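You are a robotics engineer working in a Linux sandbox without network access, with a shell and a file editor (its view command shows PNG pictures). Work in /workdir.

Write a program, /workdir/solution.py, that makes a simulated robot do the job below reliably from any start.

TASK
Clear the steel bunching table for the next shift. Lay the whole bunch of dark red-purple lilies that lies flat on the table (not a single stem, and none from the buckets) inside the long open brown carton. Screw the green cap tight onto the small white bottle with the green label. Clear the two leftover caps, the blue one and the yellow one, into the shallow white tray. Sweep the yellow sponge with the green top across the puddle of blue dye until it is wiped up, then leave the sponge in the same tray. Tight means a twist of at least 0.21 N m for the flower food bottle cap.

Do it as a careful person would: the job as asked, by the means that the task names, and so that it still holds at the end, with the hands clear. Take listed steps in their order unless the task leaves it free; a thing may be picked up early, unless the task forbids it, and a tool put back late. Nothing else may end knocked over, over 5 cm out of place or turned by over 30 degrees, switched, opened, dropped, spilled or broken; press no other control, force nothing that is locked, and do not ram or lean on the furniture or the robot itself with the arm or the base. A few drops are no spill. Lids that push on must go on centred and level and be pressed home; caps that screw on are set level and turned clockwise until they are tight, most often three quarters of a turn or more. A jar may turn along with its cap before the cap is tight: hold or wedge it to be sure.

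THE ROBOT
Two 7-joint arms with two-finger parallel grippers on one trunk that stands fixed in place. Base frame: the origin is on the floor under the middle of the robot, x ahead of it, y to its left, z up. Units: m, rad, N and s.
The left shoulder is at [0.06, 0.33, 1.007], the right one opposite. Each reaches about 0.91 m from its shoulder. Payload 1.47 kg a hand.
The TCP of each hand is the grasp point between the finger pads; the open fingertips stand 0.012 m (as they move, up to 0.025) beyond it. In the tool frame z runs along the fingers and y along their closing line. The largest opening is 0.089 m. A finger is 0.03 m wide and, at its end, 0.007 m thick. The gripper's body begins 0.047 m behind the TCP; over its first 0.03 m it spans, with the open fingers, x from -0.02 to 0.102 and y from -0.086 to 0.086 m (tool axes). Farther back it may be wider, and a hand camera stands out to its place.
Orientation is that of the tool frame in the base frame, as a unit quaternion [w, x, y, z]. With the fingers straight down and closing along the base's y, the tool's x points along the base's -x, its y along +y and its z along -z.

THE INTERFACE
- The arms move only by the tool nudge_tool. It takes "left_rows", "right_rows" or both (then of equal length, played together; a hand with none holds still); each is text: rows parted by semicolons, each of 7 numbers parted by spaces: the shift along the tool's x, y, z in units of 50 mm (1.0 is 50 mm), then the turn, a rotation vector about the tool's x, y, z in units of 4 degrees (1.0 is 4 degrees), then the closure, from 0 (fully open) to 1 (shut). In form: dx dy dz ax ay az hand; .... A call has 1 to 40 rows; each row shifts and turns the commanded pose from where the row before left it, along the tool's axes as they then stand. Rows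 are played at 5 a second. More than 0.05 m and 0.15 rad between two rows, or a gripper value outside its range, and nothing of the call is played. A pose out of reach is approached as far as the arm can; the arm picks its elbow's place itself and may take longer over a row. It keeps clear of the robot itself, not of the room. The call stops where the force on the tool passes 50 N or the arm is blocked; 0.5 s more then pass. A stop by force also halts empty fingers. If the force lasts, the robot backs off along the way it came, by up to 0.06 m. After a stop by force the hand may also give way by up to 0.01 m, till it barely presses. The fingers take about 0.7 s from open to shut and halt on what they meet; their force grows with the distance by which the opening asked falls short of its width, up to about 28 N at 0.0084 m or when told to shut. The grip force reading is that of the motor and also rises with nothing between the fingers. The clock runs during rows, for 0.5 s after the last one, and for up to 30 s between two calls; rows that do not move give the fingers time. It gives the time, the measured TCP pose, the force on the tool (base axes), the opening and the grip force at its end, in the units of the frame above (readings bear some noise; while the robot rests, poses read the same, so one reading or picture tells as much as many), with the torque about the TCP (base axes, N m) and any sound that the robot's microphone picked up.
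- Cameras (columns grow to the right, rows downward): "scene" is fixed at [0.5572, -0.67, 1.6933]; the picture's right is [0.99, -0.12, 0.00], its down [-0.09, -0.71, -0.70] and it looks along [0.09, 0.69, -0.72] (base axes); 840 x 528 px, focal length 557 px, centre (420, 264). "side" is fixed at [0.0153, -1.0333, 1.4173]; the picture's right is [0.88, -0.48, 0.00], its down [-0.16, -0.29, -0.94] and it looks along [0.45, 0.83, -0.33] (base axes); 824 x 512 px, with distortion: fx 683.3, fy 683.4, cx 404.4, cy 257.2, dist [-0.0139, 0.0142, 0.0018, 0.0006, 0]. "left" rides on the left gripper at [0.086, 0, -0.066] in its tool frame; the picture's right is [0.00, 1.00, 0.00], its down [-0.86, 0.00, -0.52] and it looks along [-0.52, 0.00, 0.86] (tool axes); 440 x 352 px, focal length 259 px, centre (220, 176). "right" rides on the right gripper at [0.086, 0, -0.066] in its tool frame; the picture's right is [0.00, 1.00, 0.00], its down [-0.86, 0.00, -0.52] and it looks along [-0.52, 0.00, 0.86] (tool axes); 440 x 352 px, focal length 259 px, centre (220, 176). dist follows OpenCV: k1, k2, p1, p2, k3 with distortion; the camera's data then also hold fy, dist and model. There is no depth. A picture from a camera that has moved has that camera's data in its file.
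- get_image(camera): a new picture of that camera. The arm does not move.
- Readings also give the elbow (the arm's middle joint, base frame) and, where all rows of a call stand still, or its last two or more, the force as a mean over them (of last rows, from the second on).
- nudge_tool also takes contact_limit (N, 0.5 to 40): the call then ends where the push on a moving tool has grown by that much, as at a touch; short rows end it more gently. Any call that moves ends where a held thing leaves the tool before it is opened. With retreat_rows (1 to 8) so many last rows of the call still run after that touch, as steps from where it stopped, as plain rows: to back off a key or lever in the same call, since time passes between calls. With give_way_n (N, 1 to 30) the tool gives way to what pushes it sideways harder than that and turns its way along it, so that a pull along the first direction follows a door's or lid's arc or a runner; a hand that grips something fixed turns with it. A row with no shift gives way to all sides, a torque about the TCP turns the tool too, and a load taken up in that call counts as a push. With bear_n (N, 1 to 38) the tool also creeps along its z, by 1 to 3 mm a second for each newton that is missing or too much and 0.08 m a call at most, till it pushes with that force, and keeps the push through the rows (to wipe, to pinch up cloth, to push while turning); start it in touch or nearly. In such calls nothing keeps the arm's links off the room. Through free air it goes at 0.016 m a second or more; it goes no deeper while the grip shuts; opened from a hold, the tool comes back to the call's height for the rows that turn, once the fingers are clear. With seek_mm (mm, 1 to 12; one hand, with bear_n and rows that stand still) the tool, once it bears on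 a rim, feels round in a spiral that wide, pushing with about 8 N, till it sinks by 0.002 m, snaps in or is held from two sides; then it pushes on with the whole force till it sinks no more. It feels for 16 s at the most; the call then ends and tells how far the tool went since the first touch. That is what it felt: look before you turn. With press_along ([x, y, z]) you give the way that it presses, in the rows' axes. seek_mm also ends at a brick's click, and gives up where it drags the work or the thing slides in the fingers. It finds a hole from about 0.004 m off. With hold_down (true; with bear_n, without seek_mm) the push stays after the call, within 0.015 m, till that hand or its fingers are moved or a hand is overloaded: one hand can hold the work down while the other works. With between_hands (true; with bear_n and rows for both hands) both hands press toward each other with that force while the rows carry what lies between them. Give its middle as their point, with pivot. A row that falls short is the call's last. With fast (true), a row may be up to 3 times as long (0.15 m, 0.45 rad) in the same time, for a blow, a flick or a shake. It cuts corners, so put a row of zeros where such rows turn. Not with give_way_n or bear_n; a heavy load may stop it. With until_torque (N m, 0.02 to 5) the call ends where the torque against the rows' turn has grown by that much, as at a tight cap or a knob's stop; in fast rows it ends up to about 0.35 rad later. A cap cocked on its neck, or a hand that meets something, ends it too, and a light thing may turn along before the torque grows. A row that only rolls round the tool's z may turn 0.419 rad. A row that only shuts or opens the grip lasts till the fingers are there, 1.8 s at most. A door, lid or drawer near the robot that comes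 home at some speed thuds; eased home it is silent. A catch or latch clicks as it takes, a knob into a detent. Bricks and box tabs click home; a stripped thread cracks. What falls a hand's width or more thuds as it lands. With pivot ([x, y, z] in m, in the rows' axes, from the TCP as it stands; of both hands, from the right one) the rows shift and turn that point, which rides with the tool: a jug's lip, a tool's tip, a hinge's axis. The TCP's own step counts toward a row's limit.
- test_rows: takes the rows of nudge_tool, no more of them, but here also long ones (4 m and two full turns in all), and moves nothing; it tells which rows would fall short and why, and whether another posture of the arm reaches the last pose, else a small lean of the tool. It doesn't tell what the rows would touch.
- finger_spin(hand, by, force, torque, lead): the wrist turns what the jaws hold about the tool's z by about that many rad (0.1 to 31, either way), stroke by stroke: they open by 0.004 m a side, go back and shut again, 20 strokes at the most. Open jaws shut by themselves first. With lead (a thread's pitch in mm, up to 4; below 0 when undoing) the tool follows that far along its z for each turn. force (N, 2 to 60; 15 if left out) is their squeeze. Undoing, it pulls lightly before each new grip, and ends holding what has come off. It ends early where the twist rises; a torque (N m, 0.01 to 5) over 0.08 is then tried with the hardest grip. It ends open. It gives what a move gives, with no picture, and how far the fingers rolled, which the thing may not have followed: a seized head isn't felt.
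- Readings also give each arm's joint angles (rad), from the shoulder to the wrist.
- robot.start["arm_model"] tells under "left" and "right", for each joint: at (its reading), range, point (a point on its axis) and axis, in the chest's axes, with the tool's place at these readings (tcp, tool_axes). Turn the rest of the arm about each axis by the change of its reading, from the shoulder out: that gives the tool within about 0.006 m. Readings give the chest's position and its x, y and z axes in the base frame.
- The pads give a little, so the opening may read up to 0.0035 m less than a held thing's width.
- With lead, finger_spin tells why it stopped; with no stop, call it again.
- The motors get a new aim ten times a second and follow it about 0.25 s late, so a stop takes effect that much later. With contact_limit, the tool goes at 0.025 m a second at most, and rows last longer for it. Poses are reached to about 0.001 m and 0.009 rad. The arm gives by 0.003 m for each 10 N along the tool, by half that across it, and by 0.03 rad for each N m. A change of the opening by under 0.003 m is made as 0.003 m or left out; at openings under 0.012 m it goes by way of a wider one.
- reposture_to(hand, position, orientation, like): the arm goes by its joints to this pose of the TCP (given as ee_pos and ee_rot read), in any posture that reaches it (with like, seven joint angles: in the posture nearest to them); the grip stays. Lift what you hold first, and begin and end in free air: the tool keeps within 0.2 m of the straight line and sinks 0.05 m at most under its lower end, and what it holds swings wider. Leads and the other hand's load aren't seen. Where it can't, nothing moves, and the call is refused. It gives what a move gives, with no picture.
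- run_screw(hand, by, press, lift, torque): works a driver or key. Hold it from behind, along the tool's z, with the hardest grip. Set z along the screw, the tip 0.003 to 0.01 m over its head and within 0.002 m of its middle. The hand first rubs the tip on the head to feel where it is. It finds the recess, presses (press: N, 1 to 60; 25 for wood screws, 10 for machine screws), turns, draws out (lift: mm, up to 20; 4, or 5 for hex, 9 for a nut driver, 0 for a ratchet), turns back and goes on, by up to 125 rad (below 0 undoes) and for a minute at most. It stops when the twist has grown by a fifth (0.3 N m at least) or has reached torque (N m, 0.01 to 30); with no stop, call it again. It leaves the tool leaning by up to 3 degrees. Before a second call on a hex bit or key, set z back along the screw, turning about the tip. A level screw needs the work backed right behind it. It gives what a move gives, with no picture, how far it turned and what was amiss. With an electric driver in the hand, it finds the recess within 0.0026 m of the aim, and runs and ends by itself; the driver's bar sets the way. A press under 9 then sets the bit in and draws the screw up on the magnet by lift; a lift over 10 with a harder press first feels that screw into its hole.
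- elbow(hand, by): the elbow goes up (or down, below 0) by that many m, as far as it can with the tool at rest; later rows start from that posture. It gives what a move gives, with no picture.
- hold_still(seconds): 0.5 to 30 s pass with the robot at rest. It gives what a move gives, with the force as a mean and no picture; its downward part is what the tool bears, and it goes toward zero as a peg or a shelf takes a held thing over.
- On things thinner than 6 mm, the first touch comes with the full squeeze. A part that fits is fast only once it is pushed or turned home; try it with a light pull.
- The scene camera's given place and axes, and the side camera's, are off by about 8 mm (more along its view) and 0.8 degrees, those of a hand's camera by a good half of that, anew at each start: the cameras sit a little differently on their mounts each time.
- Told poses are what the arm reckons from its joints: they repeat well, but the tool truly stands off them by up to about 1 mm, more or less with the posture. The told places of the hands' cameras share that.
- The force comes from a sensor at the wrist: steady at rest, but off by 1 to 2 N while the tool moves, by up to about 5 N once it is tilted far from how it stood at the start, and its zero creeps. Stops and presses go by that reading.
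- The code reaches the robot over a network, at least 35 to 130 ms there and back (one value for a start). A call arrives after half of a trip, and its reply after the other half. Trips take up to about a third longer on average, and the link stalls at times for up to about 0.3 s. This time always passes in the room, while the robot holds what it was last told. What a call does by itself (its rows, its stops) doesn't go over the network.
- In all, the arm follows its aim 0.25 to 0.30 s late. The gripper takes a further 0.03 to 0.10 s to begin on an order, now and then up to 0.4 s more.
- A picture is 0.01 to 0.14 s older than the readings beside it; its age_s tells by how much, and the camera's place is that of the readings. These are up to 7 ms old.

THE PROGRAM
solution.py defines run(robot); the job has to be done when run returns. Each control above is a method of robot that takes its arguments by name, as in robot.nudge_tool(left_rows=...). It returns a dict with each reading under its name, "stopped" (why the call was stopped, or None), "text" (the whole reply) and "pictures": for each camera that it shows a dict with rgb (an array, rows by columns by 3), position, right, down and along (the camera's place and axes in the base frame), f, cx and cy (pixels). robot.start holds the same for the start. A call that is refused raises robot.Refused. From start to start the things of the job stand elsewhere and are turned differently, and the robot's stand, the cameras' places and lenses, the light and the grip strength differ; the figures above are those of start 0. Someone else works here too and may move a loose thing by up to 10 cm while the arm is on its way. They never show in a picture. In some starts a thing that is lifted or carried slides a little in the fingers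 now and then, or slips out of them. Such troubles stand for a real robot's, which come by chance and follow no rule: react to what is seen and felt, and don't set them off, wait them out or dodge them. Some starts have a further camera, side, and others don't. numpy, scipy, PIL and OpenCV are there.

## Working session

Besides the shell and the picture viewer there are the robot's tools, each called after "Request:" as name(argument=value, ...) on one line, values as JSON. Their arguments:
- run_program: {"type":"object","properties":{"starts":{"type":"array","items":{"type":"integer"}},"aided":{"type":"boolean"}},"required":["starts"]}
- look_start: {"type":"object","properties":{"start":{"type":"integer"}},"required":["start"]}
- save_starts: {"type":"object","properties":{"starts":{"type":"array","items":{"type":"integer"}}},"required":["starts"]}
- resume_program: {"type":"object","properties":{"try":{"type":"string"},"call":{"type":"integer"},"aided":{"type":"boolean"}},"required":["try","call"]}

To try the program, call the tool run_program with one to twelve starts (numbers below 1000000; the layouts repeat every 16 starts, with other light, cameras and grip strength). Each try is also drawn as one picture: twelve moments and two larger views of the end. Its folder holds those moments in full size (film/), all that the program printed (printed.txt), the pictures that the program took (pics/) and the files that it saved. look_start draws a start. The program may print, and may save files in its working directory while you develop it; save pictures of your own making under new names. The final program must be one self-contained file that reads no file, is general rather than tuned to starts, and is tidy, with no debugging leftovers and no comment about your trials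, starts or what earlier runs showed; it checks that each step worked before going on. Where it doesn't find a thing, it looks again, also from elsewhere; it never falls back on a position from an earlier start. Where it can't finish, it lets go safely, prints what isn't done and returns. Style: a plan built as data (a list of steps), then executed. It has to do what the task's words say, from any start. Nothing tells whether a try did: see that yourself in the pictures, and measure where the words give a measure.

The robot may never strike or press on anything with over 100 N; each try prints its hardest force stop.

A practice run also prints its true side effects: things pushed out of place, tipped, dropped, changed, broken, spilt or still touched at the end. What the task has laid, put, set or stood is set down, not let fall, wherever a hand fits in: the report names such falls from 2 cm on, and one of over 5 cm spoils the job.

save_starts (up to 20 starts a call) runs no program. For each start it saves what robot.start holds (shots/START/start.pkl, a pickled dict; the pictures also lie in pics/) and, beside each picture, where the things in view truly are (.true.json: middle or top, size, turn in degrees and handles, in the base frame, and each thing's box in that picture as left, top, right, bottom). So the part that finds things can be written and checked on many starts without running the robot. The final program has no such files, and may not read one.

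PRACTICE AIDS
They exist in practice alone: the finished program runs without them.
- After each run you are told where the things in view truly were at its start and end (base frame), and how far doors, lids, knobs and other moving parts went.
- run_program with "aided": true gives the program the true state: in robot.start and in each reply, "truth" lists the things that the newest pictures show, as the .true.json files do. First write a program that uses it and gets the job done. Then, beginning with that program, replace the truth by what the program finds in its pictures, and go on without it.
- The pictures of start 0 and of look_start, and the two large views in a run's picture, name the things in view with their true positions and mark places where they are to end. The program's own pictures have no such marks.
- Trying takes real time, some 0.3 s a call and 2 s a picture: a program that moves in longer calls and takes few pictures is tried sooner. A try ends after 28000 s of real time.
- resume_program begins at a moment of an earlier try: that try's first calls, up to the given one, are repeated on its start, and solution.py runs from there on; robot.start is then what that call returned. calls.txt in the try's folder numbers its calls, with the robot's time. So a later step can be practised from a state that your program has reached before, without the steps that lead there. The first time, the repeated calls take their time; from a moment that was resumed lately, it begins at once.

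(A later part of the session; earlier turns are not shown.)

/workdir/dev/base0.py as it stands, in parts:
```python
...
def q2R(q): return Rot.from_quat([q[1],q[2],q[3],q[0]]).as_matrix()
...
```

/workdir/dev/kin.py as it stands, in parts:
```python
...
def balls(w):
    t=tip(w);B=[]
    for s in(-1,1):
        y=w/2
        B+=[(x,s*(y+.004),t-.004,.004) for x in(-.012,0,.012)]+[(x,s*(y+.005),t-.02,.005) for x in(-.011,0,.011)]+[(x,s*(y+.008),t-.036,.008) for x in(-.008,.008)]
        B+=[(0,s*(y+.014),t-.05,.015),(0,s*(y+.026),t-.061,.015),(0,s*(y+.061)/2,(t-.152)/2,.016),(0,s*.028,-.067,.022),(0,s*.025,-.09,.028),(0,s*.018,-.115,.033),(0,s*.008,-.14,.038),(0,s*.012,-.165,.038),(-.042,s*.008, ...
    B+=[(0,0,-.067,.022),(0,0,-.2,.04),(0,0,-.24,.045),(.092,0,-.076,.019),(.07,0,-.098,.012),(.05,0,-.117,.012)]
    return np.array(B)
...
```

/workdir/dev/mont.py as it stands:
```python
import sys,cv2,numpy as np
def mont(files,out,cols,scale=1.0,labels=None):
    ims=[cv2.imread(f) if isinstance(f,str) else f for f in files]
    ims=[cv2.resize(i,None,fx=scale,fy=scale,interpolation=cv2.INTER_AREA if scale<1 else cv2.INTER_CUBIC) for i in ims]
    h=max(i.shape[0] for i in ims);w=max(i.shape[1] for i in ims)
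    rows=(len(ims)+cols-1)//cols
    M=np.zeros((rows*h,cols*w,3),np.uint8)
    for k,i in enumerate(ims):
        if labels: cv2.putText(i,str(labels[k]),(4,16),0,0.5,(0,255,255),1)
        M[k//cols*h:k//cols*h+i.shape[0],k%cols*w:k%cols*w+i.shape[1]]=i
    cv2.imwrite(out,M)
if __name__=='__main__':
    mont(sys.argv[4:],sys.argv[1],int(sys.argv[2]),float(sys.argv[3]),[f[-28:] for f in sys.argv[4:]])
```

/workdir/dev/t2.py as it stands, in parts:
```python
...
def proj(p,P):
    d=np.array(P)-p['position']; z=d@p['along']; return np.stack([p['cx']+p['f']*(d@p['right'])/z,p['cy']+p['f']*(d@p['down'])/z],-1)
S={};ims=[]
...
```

View /workdir/out/a.png

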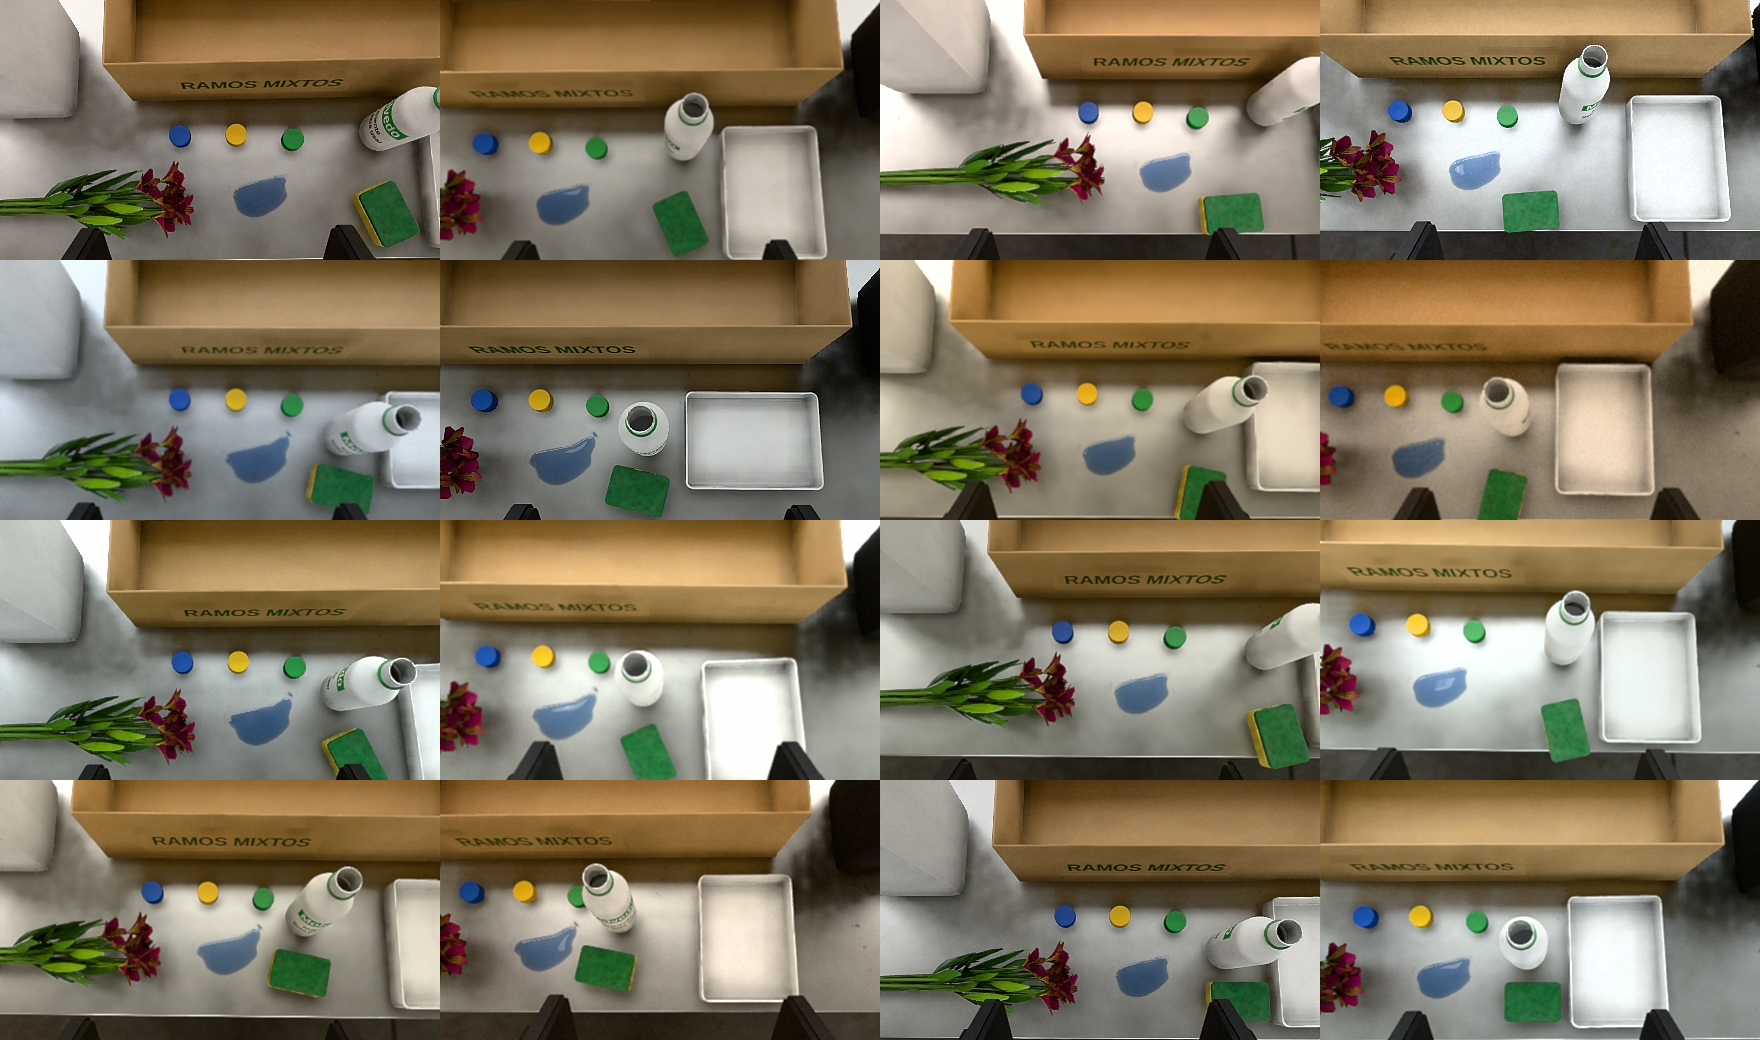

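```bash
cd /workdir; mkdir -p src; cat > src/10_head.py <<'E'
"""Clears the bunching table: lilies into the carton, the green cap onto the bottle,
the spare caps into the tray, the dye wiped up and the sponge left in the tray.

Things are found with the two hand cameras, whose mounts are calibrated on the way.
Grasps and paths are chosen against a simple model of the hands and the table.
The job itself is the list PLAN at the end of the file.
"""
from dataclasses import dataclass, field
from itertools import product

import cv2
import numpy as np
from scipy.ndimage import gaussian_filter1d
from scipy.optimize import least_squares, minimize
from scipy.spatial.transform import Rotation

# Sizes of the things, in m.
CAP_RADIUS, CAP_HEIGHT = 0.019, 0.016
BOTTLE_RADIUS, BOTTLE_HEIGHT = 0.034, 0.168
MOUTH_RADIUS, COLLAR_RADIUS, COLLAR_HEIGHT = 0.0145, 0.018, 0.150
CAPPED_HEIGHT = 0.174
CARTON_SIZE = np.array([0.66, 0.22, 0.125])
TRAY_SIZE = np.array([0.22, 0.16, 0.035])
SPONGE_SIZE = np.array([0.092, 0.063, 0.032])
WALL = 0.004
BUNCH_LENGTH = 0.545
BUNCH_BALANCE = 0.24        # from the cut ends to the balance point
BUNCH_SLOPE = 0.10          # a lying bunch rises toward its blooms
STEMS_HEIGHT = 0.038        # of the stems' middle at the balance point

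UP = np.array([0.0, 0.0, 1.0])


class StepFailed(Exception):
    """A step did not work; the message says why."""


# ---------------------------------------------------------------- geometry

def turn(vector):
    return Rotation.from_rotvec(vector).as_matrix()


def turn_vector(matrix):
    return Rotation.from_matrix(matrix).as_rotvec()


def norm(vector):
    return np.linalg.norm(vector, axis=-1)


def unit(vector):
    return vector / norm(vector)[..., None]


def wrap(angle, period=2 * np.pi):
    return (angle + period / 2) % period - period / 2


def level(angle):
    """The horizontal unit vector (or vectors) with that heading."""
    return np.stack([np.cos(angle), np.sin(angle), np.zeros_like(angle)], axis=-1)


def heading(vector):
    return float(np.arctan2(vector[1], vector[0]))


def at_height(point, z):
    return np.array([point[0], point[1], z])


def degrees(*values):
    return np.radians(values)


def tool_axes(spin, tilt=0.0, toward=None):
    """Fingers down with the tool's x at heading spin, then swung out by tilt toward a heading."""
    x = level(spin)
    upright = np.column_stack([x, np.cross(-UP, x), -UP])
    return turn(tilt * np.cross(level(spin if toward is None else toward), UP)) @ upright


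@dataclass
class Thing:
    """Where a thing is: the middle of its top (the balance point of the bunch) and its heading."""
    at: np.ndarray
    yaw: float = 0.0

    def local(self, points):
        return (points - self.at) @ turn(self.yaw * UP)

    def place(self, offsets):
        return self.at + np.asarray(offsets) @ turn(self.yaw * UP).T


E
cat > src/30_vision.py <<'E'
# ---------------------------------------------------------------- seeing

# Hue from, hue to (OpenCV's 0 to 180), least saturation, least value.
COLOURS = {
    "green": (54, 84, 80, 45),
    "blue": (100, 120, 110, 55),
    "yellow": (20, 31, 150, 110),
    "brown": (11, 21, 75, 70),
    "stem": (30, 56, 100, 25),
    "bloom": (160, 186, 130, 30),
    "dye": (96, 120, 38, 40),
}
SEARCH_X, SEARCH_Y = (0.25, 1.2), (-0.75, 0.75)


class View:
    """One picture of a hand camera, with the place from which it was taken."""

    def __init__(self, picture, fingers, mount):
        self.f, self.centre = picture["f"], np.array([picture["cx"], picture["cy"]]) - 0.5
        self.told_at = np.array(picture["position"], float)
        self.told_axes = np.column_stack([picture[k] for k in ("right", "down", "along")])
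        self.remount(mount)
        self.rgb = self.balanced(np.ascontiguousarray(picture["rgb"], np.uint8))
        smooth = cv2.GaussianBlur(self.rgb, (0, 0), 0.7)
        self.grey = smooth.mean(axis=2)
        self.hsv = cv2.cvtColor(smooth.clip(0, 255).astype(np.uint8), cv2.COLOR_RGB2HSV)
        self.free = np.ones(self.grey.shape, np.uint8)
        for ball in fingers:
            radius = self.f * (ball[3] + 0.007) / ((ball[:3] - self.at) @ self.axes[:, 2])
            cv2.circle(self.free, [int(v) for v in self.pixel(ball[:3])], int(radius), 0, -1)

    @staticmethod
    def balanced(rgb):
        """Takes the colour cast out, judging by the grey and white parts of the picture."""
        hsv = cv2.cvtColor(rgb, cv2.COLOR_RGB2HSV)
        neutral = rgb[(hsv[..., 1] < 75) & (hsv[..., 2] > 70) & (hsv[..., 2] < 250)].astype(float)
        cast = np.median(neutral / neutral.mean(1, keepdims=True), 0) if len(neutral) > 500 else 1
        return (rgb / cast).astype(np.float32)

    def remount(self, mount):
        """Corrects the camera's told place by a shift and a turn in its own axes."""
        self.at = self.told_at + self.told_axes @ mount[:3]
        self.axes = self.told_axes @ turn(mount[3:])

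    def pixel(self, points):
        seen = (points - self.at) @ self.axes
        return self.centre + self.f * seen[..., :2] / np.maximum(seen[..., 2:], 1e-3)

    def on_level(self, pixels, z):
        """Where the rays through these pixels meet the height z."""
        flat = (np.asarray(pixels, float) - self.centre) / self.f
        rays = flat @ self.axes[:, :2].T + self.axes[:, 2]
        return self.at + rays * ((z - self.at[2]) / np.minimum(rays[..., 2], -1e-3))[..., None]

    def sample(self, image, points):
        """The image's values at a 2D array of points in the room; zero outside the picture."""
        uv = self.pixel(points).clip(-9, 9999).astype(np.float32)
        return cv2.remap(image.astype(np.float32), uv[..., 0], uv[..., 1], cv2.INTER_LINEAR)

    def shows(self, points):
        return self.sample(self.free, np.atleast_2d(points)[None])[0] > 0.99

    def grain(self, point):
        """The size of a pixel at that point."""
        return (point - self.at) @ self.axes[:, 2] / self.f

    def mask(self, colour):
        low, high, saturation, value = COLOURS[colour]
        hue, s, v = np.moveaxis(self.hsv.astype(int), 2, 0)
        return (((hue - low) % 180 <= high - low) & (s >= saturation) & (v >= value)) * self.free

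    def edges(self, points, normals, span, image=None):
        """How far along each normal the strongest edge lies, and its strength.

        With a one-channel image, only edges where it rises along the normal count."""
        steps = np.linspace(-span, span, 41)
        lines = points[:, None] + steps[None, :, None] * normals[:, None]
        per_pixel = self.grain(points.mean(0)) / (steps[1] - steps[0])
        values = self.sample(self.rgb if image is None else image, lines)
        slope = gaussian_filter1d(values, max(0.6 * per_pixel, 0.7), axis=1, order=1, mode="nearest")
        slope = norm(slope) if image is None else slope
        peak = slope.argmax(1)
        near = abs(np.arange(len(steps)) - peak[:, None]) <= max(1.5 * per_pixel, 1)
        weight = np.maximum(slope - 0.7 * slope.max(1, keepdims=True), 0) * near + 1e-9
        usable = (self.sample(self.free, lines).min(1) > 0.99) & (peak > 2) & (peak < len(steps) - 3)
        return weight @ steps / weight.sum(1), slope.max(1).clip(0) * per_pixel * usable


def disc(size):
    return cv2.getStructuringElement(cv2.MORPH_ELLIPSE, (size, size))


def blobs(mask, opening=3):
    """The outlines of a mask's patches in pixels, largest first."""
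    mask = cv2.morphologyEx(mask, cv2.MORPH_OPEN, disc(opening))
    outlines = cv2.findContours(mask, cv2.RETR_EXTERNAL, cv2.CHAIN_APPROX_NONE)[0]
    return [c[:, 0] for c in sorted(outlines, key=cv2.contourArea, reverse=True) if len(c) > 12]


def bounding_box(points):
    """The middle, the long and short side, the heading and the filled share of a level outline."""
    flat = (1000 * points[:, :2]).astype(np.float32)
    middle, (a, b), angle = cv2.minAreaRect(flat)
    return (at_height(np.divide(middle, 1000), points[0, 2]), max(a, b) / 1000, min(a, b) / 1000,
            np.radians(angle if a > b else angle + 90), cv2.contourArea(flat) / max(a * b, 1))


def robust_fit(terms, values, weights, tolerance):
    """Linear least squares that discounts outliers; also gives the share of rows that agree."""
    trust = weights
    for scale in (4, 2, 1, 1):
        answer = np.linalg.lstsq(terms * trust[:, None], values * trust, rcond=1e-3)[0]
        miss = (terms @ answer - values) / tolerance
        trust = weights / (1 + (miss / scale) ** 2)
    return answer, np.mean((abs(miss) < 1.5) & (weights > 0.3))


def fit_circle(view, centre, radius, image=None, arc=np.pi):
    """Fits a level circle to the picture's edges, using the arc that faces away from the camera."""
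    normals = level(heading(centre - view.at) + np.linspace(-arc, arc, 48))
    share = 0.0
    for span in (0.004, 0.002, 0.002):
        grain = view.grain(centre)
        offsets, strength = view.edges(centre + radius * normals, normals, span + 2 * grain, image)
        terms = np.column_stack([normals[:, :2], np.ones(len(normals))])
        step, share = robust_fit(terms, offsets, np.minimum(strength / 12, 1), 0.4 * grain + 1e-4)
        centre, radius = centre + [step[0], step[1], 0], radius + step[2]
    return centre, radius, share


def fit_rectangle(views, thing, size, spans):
    """Fits a level rectangle of a known size to the edges in several pictures."""
    along = np.linspace(-0.44, 0.44, 30)
    sides = [(np.array(n), np.array(t)) for n, t in (((1, 0, 0), (0, 1, 0)), ((0, 1, 0), (1, 0, 0)))]
    outline = np.array([(s * n / 2 + a * t) * size for n, t in sides for s in (1, -1) for a in along])
    facing = np.array([s * n for n, _ in sides for s in (1, -1) for _ in along], float)
    terms = np.tile(np.column_stack([facing[:, :2], np.cross(outline, facing)[:, 2] / size[0]]),
                    (len(views), 1))
    for span in spans:
        normals = facing @ turn(thing.yaw * UP).T
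        offsets, strength = np.hstack([v.edges(thing.place(outline), normals, span) for v in views])
        step, _ = robust_fit(terms, offsets, np.minimum(strength / 8, 1), 0.002)
        thing = Thing(thing.place([step[0], step[1], 0]), thing.yaw + step[2] / size[0])
    return thing


def level_map(views, z, evidence, cell):
    """Evidence from the pictures, laid onto a map of the height z and averaged."""
    x, y = np.meshgrid(np.arange(*SEARCH_X, cell), np.arange(*SEARCH_Y, cell))
    points = np.dstack([x, y, np.full_like(x, z)])
    total = sum(view.sample(evidence(view) * view.free, points) for view in views)
    count = sum(view.sample(view.free, points) for view in views)
    return points, total / np.maximum(count, 1)


def outline_score(chart, outline, cell):
    """For each cell of a map, the mean evidence along an outline drawn round it."""
    reach = int(norm(outline).max() / cell) + 2
    kernel = np.zeros((2 * reach + 1,) * 2, np.uint8)
    corners = np.round(16 * (outline[:, :2] / cell + reach)).astype(np.int32)
    cv2.polylines(kernel, [corners], True, 255, 1, cv2.LINE_AA, 4)
    return cv2.filter2D(chart, -1, kernel / np.float32(kernel.sum()), borderType=cv2.BORDER_CONSTANT)


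def find_rim(views, z, size, evidence, yaws):
    """The rectangle at the height z with the most evidence along it, and that evidence."""
    points, chart = level_map(views, z, evidence, 0.0015)
    points, chart = points[::2, ::2], cv2.GaussianBlur(chart, (0, 0), 1)[::2, ::2]
    corners = np.array([(1, 1, 0), (-1, 1, 0), (-1, -1, 0), (1, -1, 0)]) * (size - WALL) / 2
    best = (0.0, None)
    for yaw in yaws:
        score = outline_score(chart, corners @ turn(yaw * UP).T, 0.003)
        if score.max() > best[0]:
            best = (score.max(), Thing(points.reshape(-1, 3)[score.argmax()], yaw))
    return best


def white_lines(view):
    ridge = cv2.morphologyEx(view.grey, cv2.MORPH_TOPHAT, disc(9))
    return np.clip(8 * ridge / (view.grey + 20) - 0.15, 0, 1) * (view.hsv[..., 1] < 45) * (view.grey > 100)


def brown_edges(view):
    slope = np.hypot(*np.gradient(view.grey))
    return np.clip(30 * slope / (view.grey + 20) - 0.2, 0, 1) * cv2.dilate(view.mask("brown"), disc(5))


def green_lines(view):
    green = view.mask("green")
    return cv2.dilate(green - cv2.morphologyEx(green, cv2.MORPH_OPEN, disc(13)), disc(3))


def find_tray(views, table):
    score, tray = find_rim(views, table + TRAY_SIZE[2], TRAY_SIZE, white_lines,
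                           np.radians(np.arange(-90, 90, 2)))
    return tray if score > 0.3 else None


def find_carton(views, table):
    score, carton = find_rim(views, table + CARTON_SIZE[2], CARTON_SIZE, brown_edges,
                             np.radians(np.arange(50, 131)))
    return fit_rectangle(views, carton, CARTON_SIZE, (0.009, 0.006)) if score > 0.3 else None


def find_sponge(view, z):
    """The sponge, by its green top at the height z."""
    for outline in blobs(view.mask("green"), 5):
        middle, long, short, yaw, filled = bounding_box(view.on_level(outline, z))
        if abs(long - SPONGE_SIZE[0]) < 0.014 and abs(short - SPONGE_SIZE[1]) < 0.011 and filled > 0.8:
            return fit_rectangle([view], Thing(middle, yaw), SPONGE_SIZE, (0.005,))
    return None


def find_cap(view, colour, z):
    """A cap whose top is at about the height z."""
    best = (0.6, None)
    for outline in blobs(view.mask(colour), 5):
        points = view.on_level(outline, z)
        middle, long, short, _, filled = bounding_box(points)
        if not (0.028 < short < 0.05 and long < 0.065 and filled > 0.65):
            continue
        away = level(heading(middle - view.at))
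        guess = middle + away * (((points - middle) @ away).max() - CAP_RADIUS)
        centre, radius, share = fit_circle(view, guess, CAP_RADIUS, arc=1.75)
        if abs(radius - CAP_RADIUS) < 0.003 and share > best[0]:
            best = (share, Thing(centre))
    return best[1]


def find_bottle(view, table):
    """The open bottle, by the white rim of its mouth over the green collar."""
    ring, cell = level(np.linspace(0, 2 * np.pi, 32, endpoint=False)), 0.0015
    points, rims = level_map([view], table + BOTTLE_HEIGHT, white_lines, cell)
    collars = level_map([view], table + COLLAR_HEIGHT, green_lines, cell)[1]
    score = (outline_score(rims, ring * (MOUTH_RADIUS + 0.001), cell)
             * cv2.dilate(outline_score(collars, ring * COLLAR_RADIUS, cell), disc(3)))
    if score.max() < 0.06:
        return None
    centre, radius, share = fit_circle(view, points.reshape(-1, 3)[score.argmax()], MOUTH_RADIUS - 0.001,
                                       view.rgb.min(axis=2))
    return Thing(centre) if abs(radius - MOUTH_RADIUS) < 0.003 and share > 0.6 else None


def find_bunch(view, z):
    """The lying bunch whose balance point is at the height z, headed toward its blooms."""
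    blooms = view.mask("bloom")
    plant = view.mask("stem") | blooms
    count, labels = cv2.connectedComponents(cv2.dilate(plant, disc(9)))
    for label in sorted(range(1, count), key=lambda k: -np.sum(labels == k))[:5]:
        rows, columns = np.nonzero((labels == label) & (plant > 0))
        pixels, red = np.column_stack([columns, rows]), blooms[rows, columns] > 0
        if red.sum() < 200 or (~red).sum() < 800:
            continue
        points = view.on_level(pixels, z)
        bunch = Thing(points.mean(0), heading(points[red].mean(0) - points[~red].mean(0)))
        for _ in range(4):
            along, across, _ = bunch.local(points).T
            end = np.percentile(along, 0.1)
            stems = (along > end + 0.01) & (along < end + BUNCH_BALANCE + 0.02)
            if stems.sum() < 50:
                break
            slope, side = np.polyfit(along[stems] - end - BUNCH_BALANCE, across[stems], 1)
            bunch = Thing(bunch.place([end + BUNCH_BALANCE, side, 0]), bunch.yaw + np.arctan(slope))
            points = view.on_level(pixels, z + BUNCH_SLOPE * bunch.local(points)[:, 0].clip(-0.3, 0.3))
        else:
            along, across, _ = bunch.local(points).T
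            if -0.03 < np.ptp(along) - BUNCH_LENGTH < 0.08 and 0.004 < across[stems].std() < 0.012:
                return bunch
    return None


def calibrate(sightings, table):
    """Solves for the hand cameras' mounts and the table's height from sightings of the caps.

    A sighting is (side, view, colour, pixel). Gives the mounts, the height and the usual miss."""
    sides = ("left", "right")
    colours = sorted({colour for _, _, colour, _ in sightings})
    guesses = [np.median([view.on_level(pixel, table + CAP_HEIGHT)[:2]
                          for _, view, seen, pixel in sightings if seen == colour], 0)
               for colour in colours]
    spread = np.tile([0.003, 0.003, 0.005, 0.006, 0.006, 0.006], 2)

    def misses(values):
        errors = []
        for side, view, colour, pixel in sightings:
            view.remount(values[:12].reshape(2, 6)[sides.index(side)])
            top = at_height(values[13:].reshape(-1, 2)[colours.index(colour)], values[12] + CAP_HEIGHT)
            errors.append((view.pixel(top) - pixel) / 0.5)
        return np.concatenate(errors + [values[:12] / spread])

    values = np.concatenate([np.zeros(12), [table], *guesses])
    for loss in ("soft_l1", "cauchy"):
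        values = least_squares(misses, values, loss=loss, f_scale=2.0, x_scale=0.005).x
    return dict(zip(sides, values[:12].reshape(2, 6))), values[12], np.median(abs(misses(values)[:-12])) / 2


E
cat > dev/t3.py <<'E'
import sys,glob,pickle,time; sys.path.insert(0,'dev')
import kin
exec(open('src/10_head.py').read()+open('src/30_vision.py').read())
np.set_printoptions(precision=1,suppress=True,linewidth=200)
def mk(p):
    h=p['cam']; r=p['read']; B=kin.balls(r[h+'_grip_width']); B=B[B[:,2]>-.052]; B[:,:3]=r[h+'_ee_pos']+B[:,:3]@kin.q2R(r[h+'_ee_rot']).T
    return View(p,B,np.zeros(6))
for r in sorted(glob.glob('runs/006*')):
    P=pickle.load(open(r+'/pics.pkl','rb')); T={t['name']:t for p in P for t in p['truth']}
    c=np.array(T['open bouquet carton']['centre'])*[1,1,0]; V=[mk(p) for p in P]
    tr={'blue':c+[-.18,.24,.876],'yellow':c+[-.18,.14,.876],'green':c+[-.19,.04,.876]}
    S=[];t0=time.time()
    for p,v in zip(P,V):
        for k in tr:
            t=find_cap(v,k,.876)
            if t: S.append((p['cam'],v,k,v.pixel(t.at)))
    raw=np.array([norm(v.on_level(px,.876)-tr[k]) for _,v,k,px in S])*1000
    M,tab,miss=calibrate(S,.86)
    for p,v in zip(P,V): v.remount(M[p['cam']])
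    e=np.array([(v.on_level(px,tab+.016)-tr[k]) for _,v,k,px in S])*1000
    print(r,len(S),'raw',np.median(raw).round(1),raw.max().round(1),'miss',miss.round(2),'err',e.mean(0),e.std(0)[:2],M['left']*1000,M['right']*1000)
    def E(t,n): return None if t is None else (1000*(t.at[:2]-T[n]['centre'][:2])).round(1).tolist()+([round(float(np.degrees(wrap(t.yaw-np.radians(T[n].get('yaw',0)),np.pi))),1)] if t.yaw and n!='sponge' else [])
    print('  tray',E(find_tray([V[8]],tab),'ornament tray'),E(find_tray([V[0]],tab),'ornament tray'),E(find_tray([V[1]],tab),'ornament tray'),'carton',E(find_carton([V[2],V[8]],tab),'open bouquet carton'),E(find_carton([V[3],V[9]],tab),'open bouquet carton'),E(find_carton([V[3]],tab),'open bouquet carton'),'bunch',[E(find_bunch(v,tab+.038),'alstroemeria bunch') for v in V[:4]])
    print('  bottle',[E(find_bottle(v,tab),'flower food bottle') or 0 for v in V])
    print('  sponge',[E(find_sponge(v,tab+.032),'sponge') or 0 for v in V],round(time.time()-t0))
E
python3 dev/t3.py
```

```text
runs/006_start1 35 raw 4.3 9.2 miss 0.2 err [ 0.5 -0.3 -1.9] [0.4 0.5] [ 2.7  0.8  4.6 -1.5 -5.7 14.4] [ 3.6 -3.2  2.6  4.9 -1.6  4.7]
  tray [-3.0, 1.0] [-3.0, 1.0] None carton [1.3, -0.7, -0.0] [-0.4, -0.7, -0.2] [0.4, -0.6, -0.0] bunch [None, [-0.4, 30.5, 0.1], None, None]
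  bottle [0, 0, 0, 0, 0, 0, 0, 0, 0, 0, 0, 0, 0, 0]
  sponge [[-0.7, -0.4], 0, [0.6, 1.1], 0, 0, 0, [3.3, 4.0], 0, [-0.8, -0.5], 0, 0, 0, 0, [-2.3, 0.1]] 5
runs/006_start11 36 raw 1.1 4.9 miss 0.17 err [ 0.2  0.1 -0.5] [0.3 0.4] [-2.4  1.4 -0.   5.8  5.7  2.6] [-0.3  2.1 -5.2  0.9  4.3 -0.2]
  tray [-2.0, 3.0] [-2.0, -0.0] None carton [0.3, -0.7, -0.1] [0.2, 0.2, -0.1] [0.1, -1.3, -0.2] bunch [None, [-0.7, 29.2, 0.3], None, None]
  bottle [0, 0, 0, [0.3, 0.3], 0, 0, 0, 0, [-0.4, 0.2], [0.5, 0.1], 0, 0, 0, 0]
  sponge [[-0.0, -1.8], 0, 0, 0, 0, 0, 0, 0, [-0.2, 0.1], 0, 0, 0, 0, [2.7, 1.4]] 5
runs/006_start12 32 raw 3.8 7.5 miss 0.14 err [0.3 0.4 0.4] [0.4 0.4] [ 0.3 -3.6  5.4  0.4  2.9 -4.7] [-1.  -3.  11.   2.3 -1.6  1.7]
  tray [-3.0, 1.0, 1.0] [-3.0, -2.0, 1.0] None carton [-51.0, 0.0, -0.2] [-2.1, -0.0, -0.5] [-3.7, -1.0, -0.3] bunch [None, [-1.4, 28.4, 0.1], None, None]
  bottle [[0.6, -1.0], 0, [0.3, -1.3], 0, 0, 0, 0, 0, [0.2, 0.9], 0, 0, 0, 0, 0]
  sponge [[0.1, -2.9], 0, 0, 0, 0, 0, [0.7, 0.6], 0, [0.1, 1.0], 0, 0, 0, 0, [1.4, 2.4]] 5
runs/006_start13 34 raw 5.0 7.6 miss 0.22 err [ 0.3 -0.5 -1.1] [0.6 0.4] [ 1.4  2.2 -1.8 -7.3  4.5  0.6] [-4.3  0.4  0.4 -2.8  5.6  2.1]
  tray [-4.0, -0.0, -1.0] [-1.0, -3.0, -1.0] None carton [-44.1, -1.7, -0.5] [-1.5, -1.2, -0.4] [-1.5, -1.2, -0.4] bunch [None, [-1.1, 29.9, -0.1], None, None]
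  bottle [0, 0, [-0.2, -1.7], 0, 0, 0, 0, 0, 0, 0, 0, 0, 0, 0]
  sponge [[-0.3, -3.2], 0, 0, 0, 0, 0, [1.4, 0.5], 0, [-1.4, 0.8], 0, 0, 0, 0, [-0.3, 0.6]] 5
runs/006_start14 32 raw 5.0 7.5 miss 0.3 err [ 0.9 -0.2 -2.2] [0.5 0.7] [ 0.4 -6.   6.3 -0.5 -4.7  5. ] [-3.4  3.2  1.   1.3  5.6 -7.6]
  tray [2.0, -1.0, -1.0] [-1.0, -1.0, -1.0] None carton [-49.6, -1.1, -0.2] [0.2, -0.7, 0.0] [-0.1, -0.3, -0.1] bunch [None, [-0.3, 28.8, 0.2], None, None]
  bottle [0, 0, [1.6, -0.4], 0, 0, 0, 0, 0, 0, 0, 0, 0, 0, 0]
  sponge [[-0.5, -1.7], 0, 0, 0, 0, 0, [4.4, 3.4], 0, [0.3, -1.2], 0, 0, 0, 0, [1.4, -0.5]] 5
runs/006_start15 35 raw 8.2 26.8 miss 0.13 err [ 0.9  0.1 -1. ] [0.3 0.3] [  2.3  -0.7  12.7   6.8 -12.4  -5.3] [ 5.3  1.1  7.9 -9.7  9.1 -6.7]
  tray [-2.0, 1.0] [-2.0, -2.0] None carton [-64.8, -0.0, -0.0] [0.9, -0.2, -0.1] [0.7, -0.8, -0.4] bunch [None, [-0.2, 28.6, 0.2], None, None]
  bottle [0, 0, 0, 0, 0, 0, 0, 0, 0, 0, 0, 0, 0, 0]
  sponge [[0.2, -1.4], 0, [-0.1, 1.9], 0, 0, 0, 0, 0, [-0.2, 0.3], 0, 0, 0, 0, [-0.8, 2.3]] 5
runs/006_start4 34 raw 6.3 19.0 miss 0.25 err [ 1.6 -0.6 -1. ] [0.6 0.5] [ 4.5 -3.4  7.3  1.  -4.3 -7.3] [ -4.5   6.1  -4.2  -1.8 -12.    0.5]
  tray [-2.0, -1.0] [1.0, -1.0] None carton [-63.4, -1.1, -0.2] [1.5, -1.0, -0.1] [1.8, -0.9, -0.3] bunch [None, [-0.5, 29.4, 0.0], None, None]
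  bottle [0, 0, [1.6, -1.2], 0, 0, 0, 0, 0, 0, [0.5, -0.3], 0, 0, [0.7, -1.1], [1.6, -1.4]]
  sponge [[1.1, -3.2], 0, [1.0, 0.1], 0, 0, 0, [1.7, -0.8], 0, [0.8, -1.1], [0.8, -0.7], 0, [1.0, -0.8], [-0.4, 1.4], [1.6, -0.1]] 6
runs/006_start6 33 raw 4.0 8.5 miss 0.21 err [ 0.3 -0.3 -1.3] [0.3 0.4] [-1.7  2.3 -7.1 -2.4 -5.2  1.5] [ 1.1  0.3 -0.4 -4.   5.3  5.2]
  tray [0.0, -0.0] [0.0, -0.0, 1.0] None carton [-43.0, -0.5, -0.3] [-0.4, -0.3, -0.2] [0.3, -0.2, -0.0] bunch [None, [-0.4, 31.7, 0.1], None, None]
  bottle [[0.0, 2.2], 0, [0.3, -1.5], 0, 0, 0, 0, 0, 0, [-0.7, -0.5], 0, 0, 0, 0]
  sponge [[-0.7, -0.7], 0, 0, 0, 0, 0, [1.3, 1.2], 0, [0.2, -0.3], 0, 0, 0, 0, [0.8, 1.7]] 5
```

```bash
cd /workdir; cat > dev/load.py <<'E'
import sys,glob,pickle,time; sys.path.insert(0,'dev')
import kin
from mont import mont
exec(open('src/10_head.py').read()+open('src/30_vision.py').read())
np.set_printoptions(precision=1,suppress=True,linewidth=200)
def mk(p):
    h=p['cam']; r=p['read']; B=kin.balls(r[h+'_grip_width']); B=B[B[:,2]>-.052]; B[:,:3]=r[h+'_ee_pos']+B[:,:3]@kin.q2R(r[h+'_ee_rot']).T
    return View(p,B,np.zeros(6))
def load(r):
    P=[p for p in pickle.load(open(r+'/pics.pkl','rb')) if p['cam'] in('left','right')]; T={t['name']:t for p in P for t in p['truth']}
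    V=[mk(p) for p in P];S=[]
    for p,v in zip(P,V):
        for k in('blue','yellow','green'):
            t=find_cap(v,k,.876)
            if t: S.append((p['cam'],v,k,v.pixel(t.at)))
    M,tab,miss=calibrate(S,.86)
    for p,v in zip(P,V): v.remount(M[p['cam']])
    return V,T,tab
E
cat > dev/t4.py <<'E'
from load import *
ims=[]
for r,ks in(('runs/006_start4',(11,12,13)),('runs/006_start12',(8,11,12)),('runs/006_start15',(8,9)),('runs/006_start13',(8,9))):
    V,T,tab=load(r); c=at_height(T['flower food bottle']['centre'],tab+.168)
    for k in ks:
        x,y=np.meshgrid(np.arange(-.035,.035,.0002),np.arange(-.035,.035,.0002)); im=V[k].sample(V[k].rgb,c+np.dstack([x,y,0*x])).clip(0,255).astype(np.uint8)[...,::-1].copy()
        for rr in(.010,.015,.020):
            for a in np.arange(0,6.28,.4): cv2.circle(im,(int(175+rr/.0002*np.cos(a)),int(175+rr/.0002*np.sin(a))),1,(0,0,255),-1)
        d=V[k].at-c
        for h in(.01,.02): 
            q=V[k].on_level(V[k].pixel(c-h*UP),c[2])-c; cv2.circle(im,(int(175+q[0]/.0002),int(175+q[1]/.0002)),2,(255,0,0),-1)
        for q in V[k].on_level(V[k].pixel(c-.018*UP+.018*level(np.arange(0,6.28,.2))),c[2])-c: cv2.circle(im,(int(175+q[0]/.0002),int(175+q[1]/.0002)),1,(255,0,255),-1)
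        ims.append(im)
mont(ims,'out/a.png',5)
E
python3 dev/t4.py; python3 dev/mont.py out/b.png 5 0.8 $(ls runs/004_start0/pics/*t.png | grep -v /000_ | sed -n '2,4p;6,12p')
```

```text
(no output)
```

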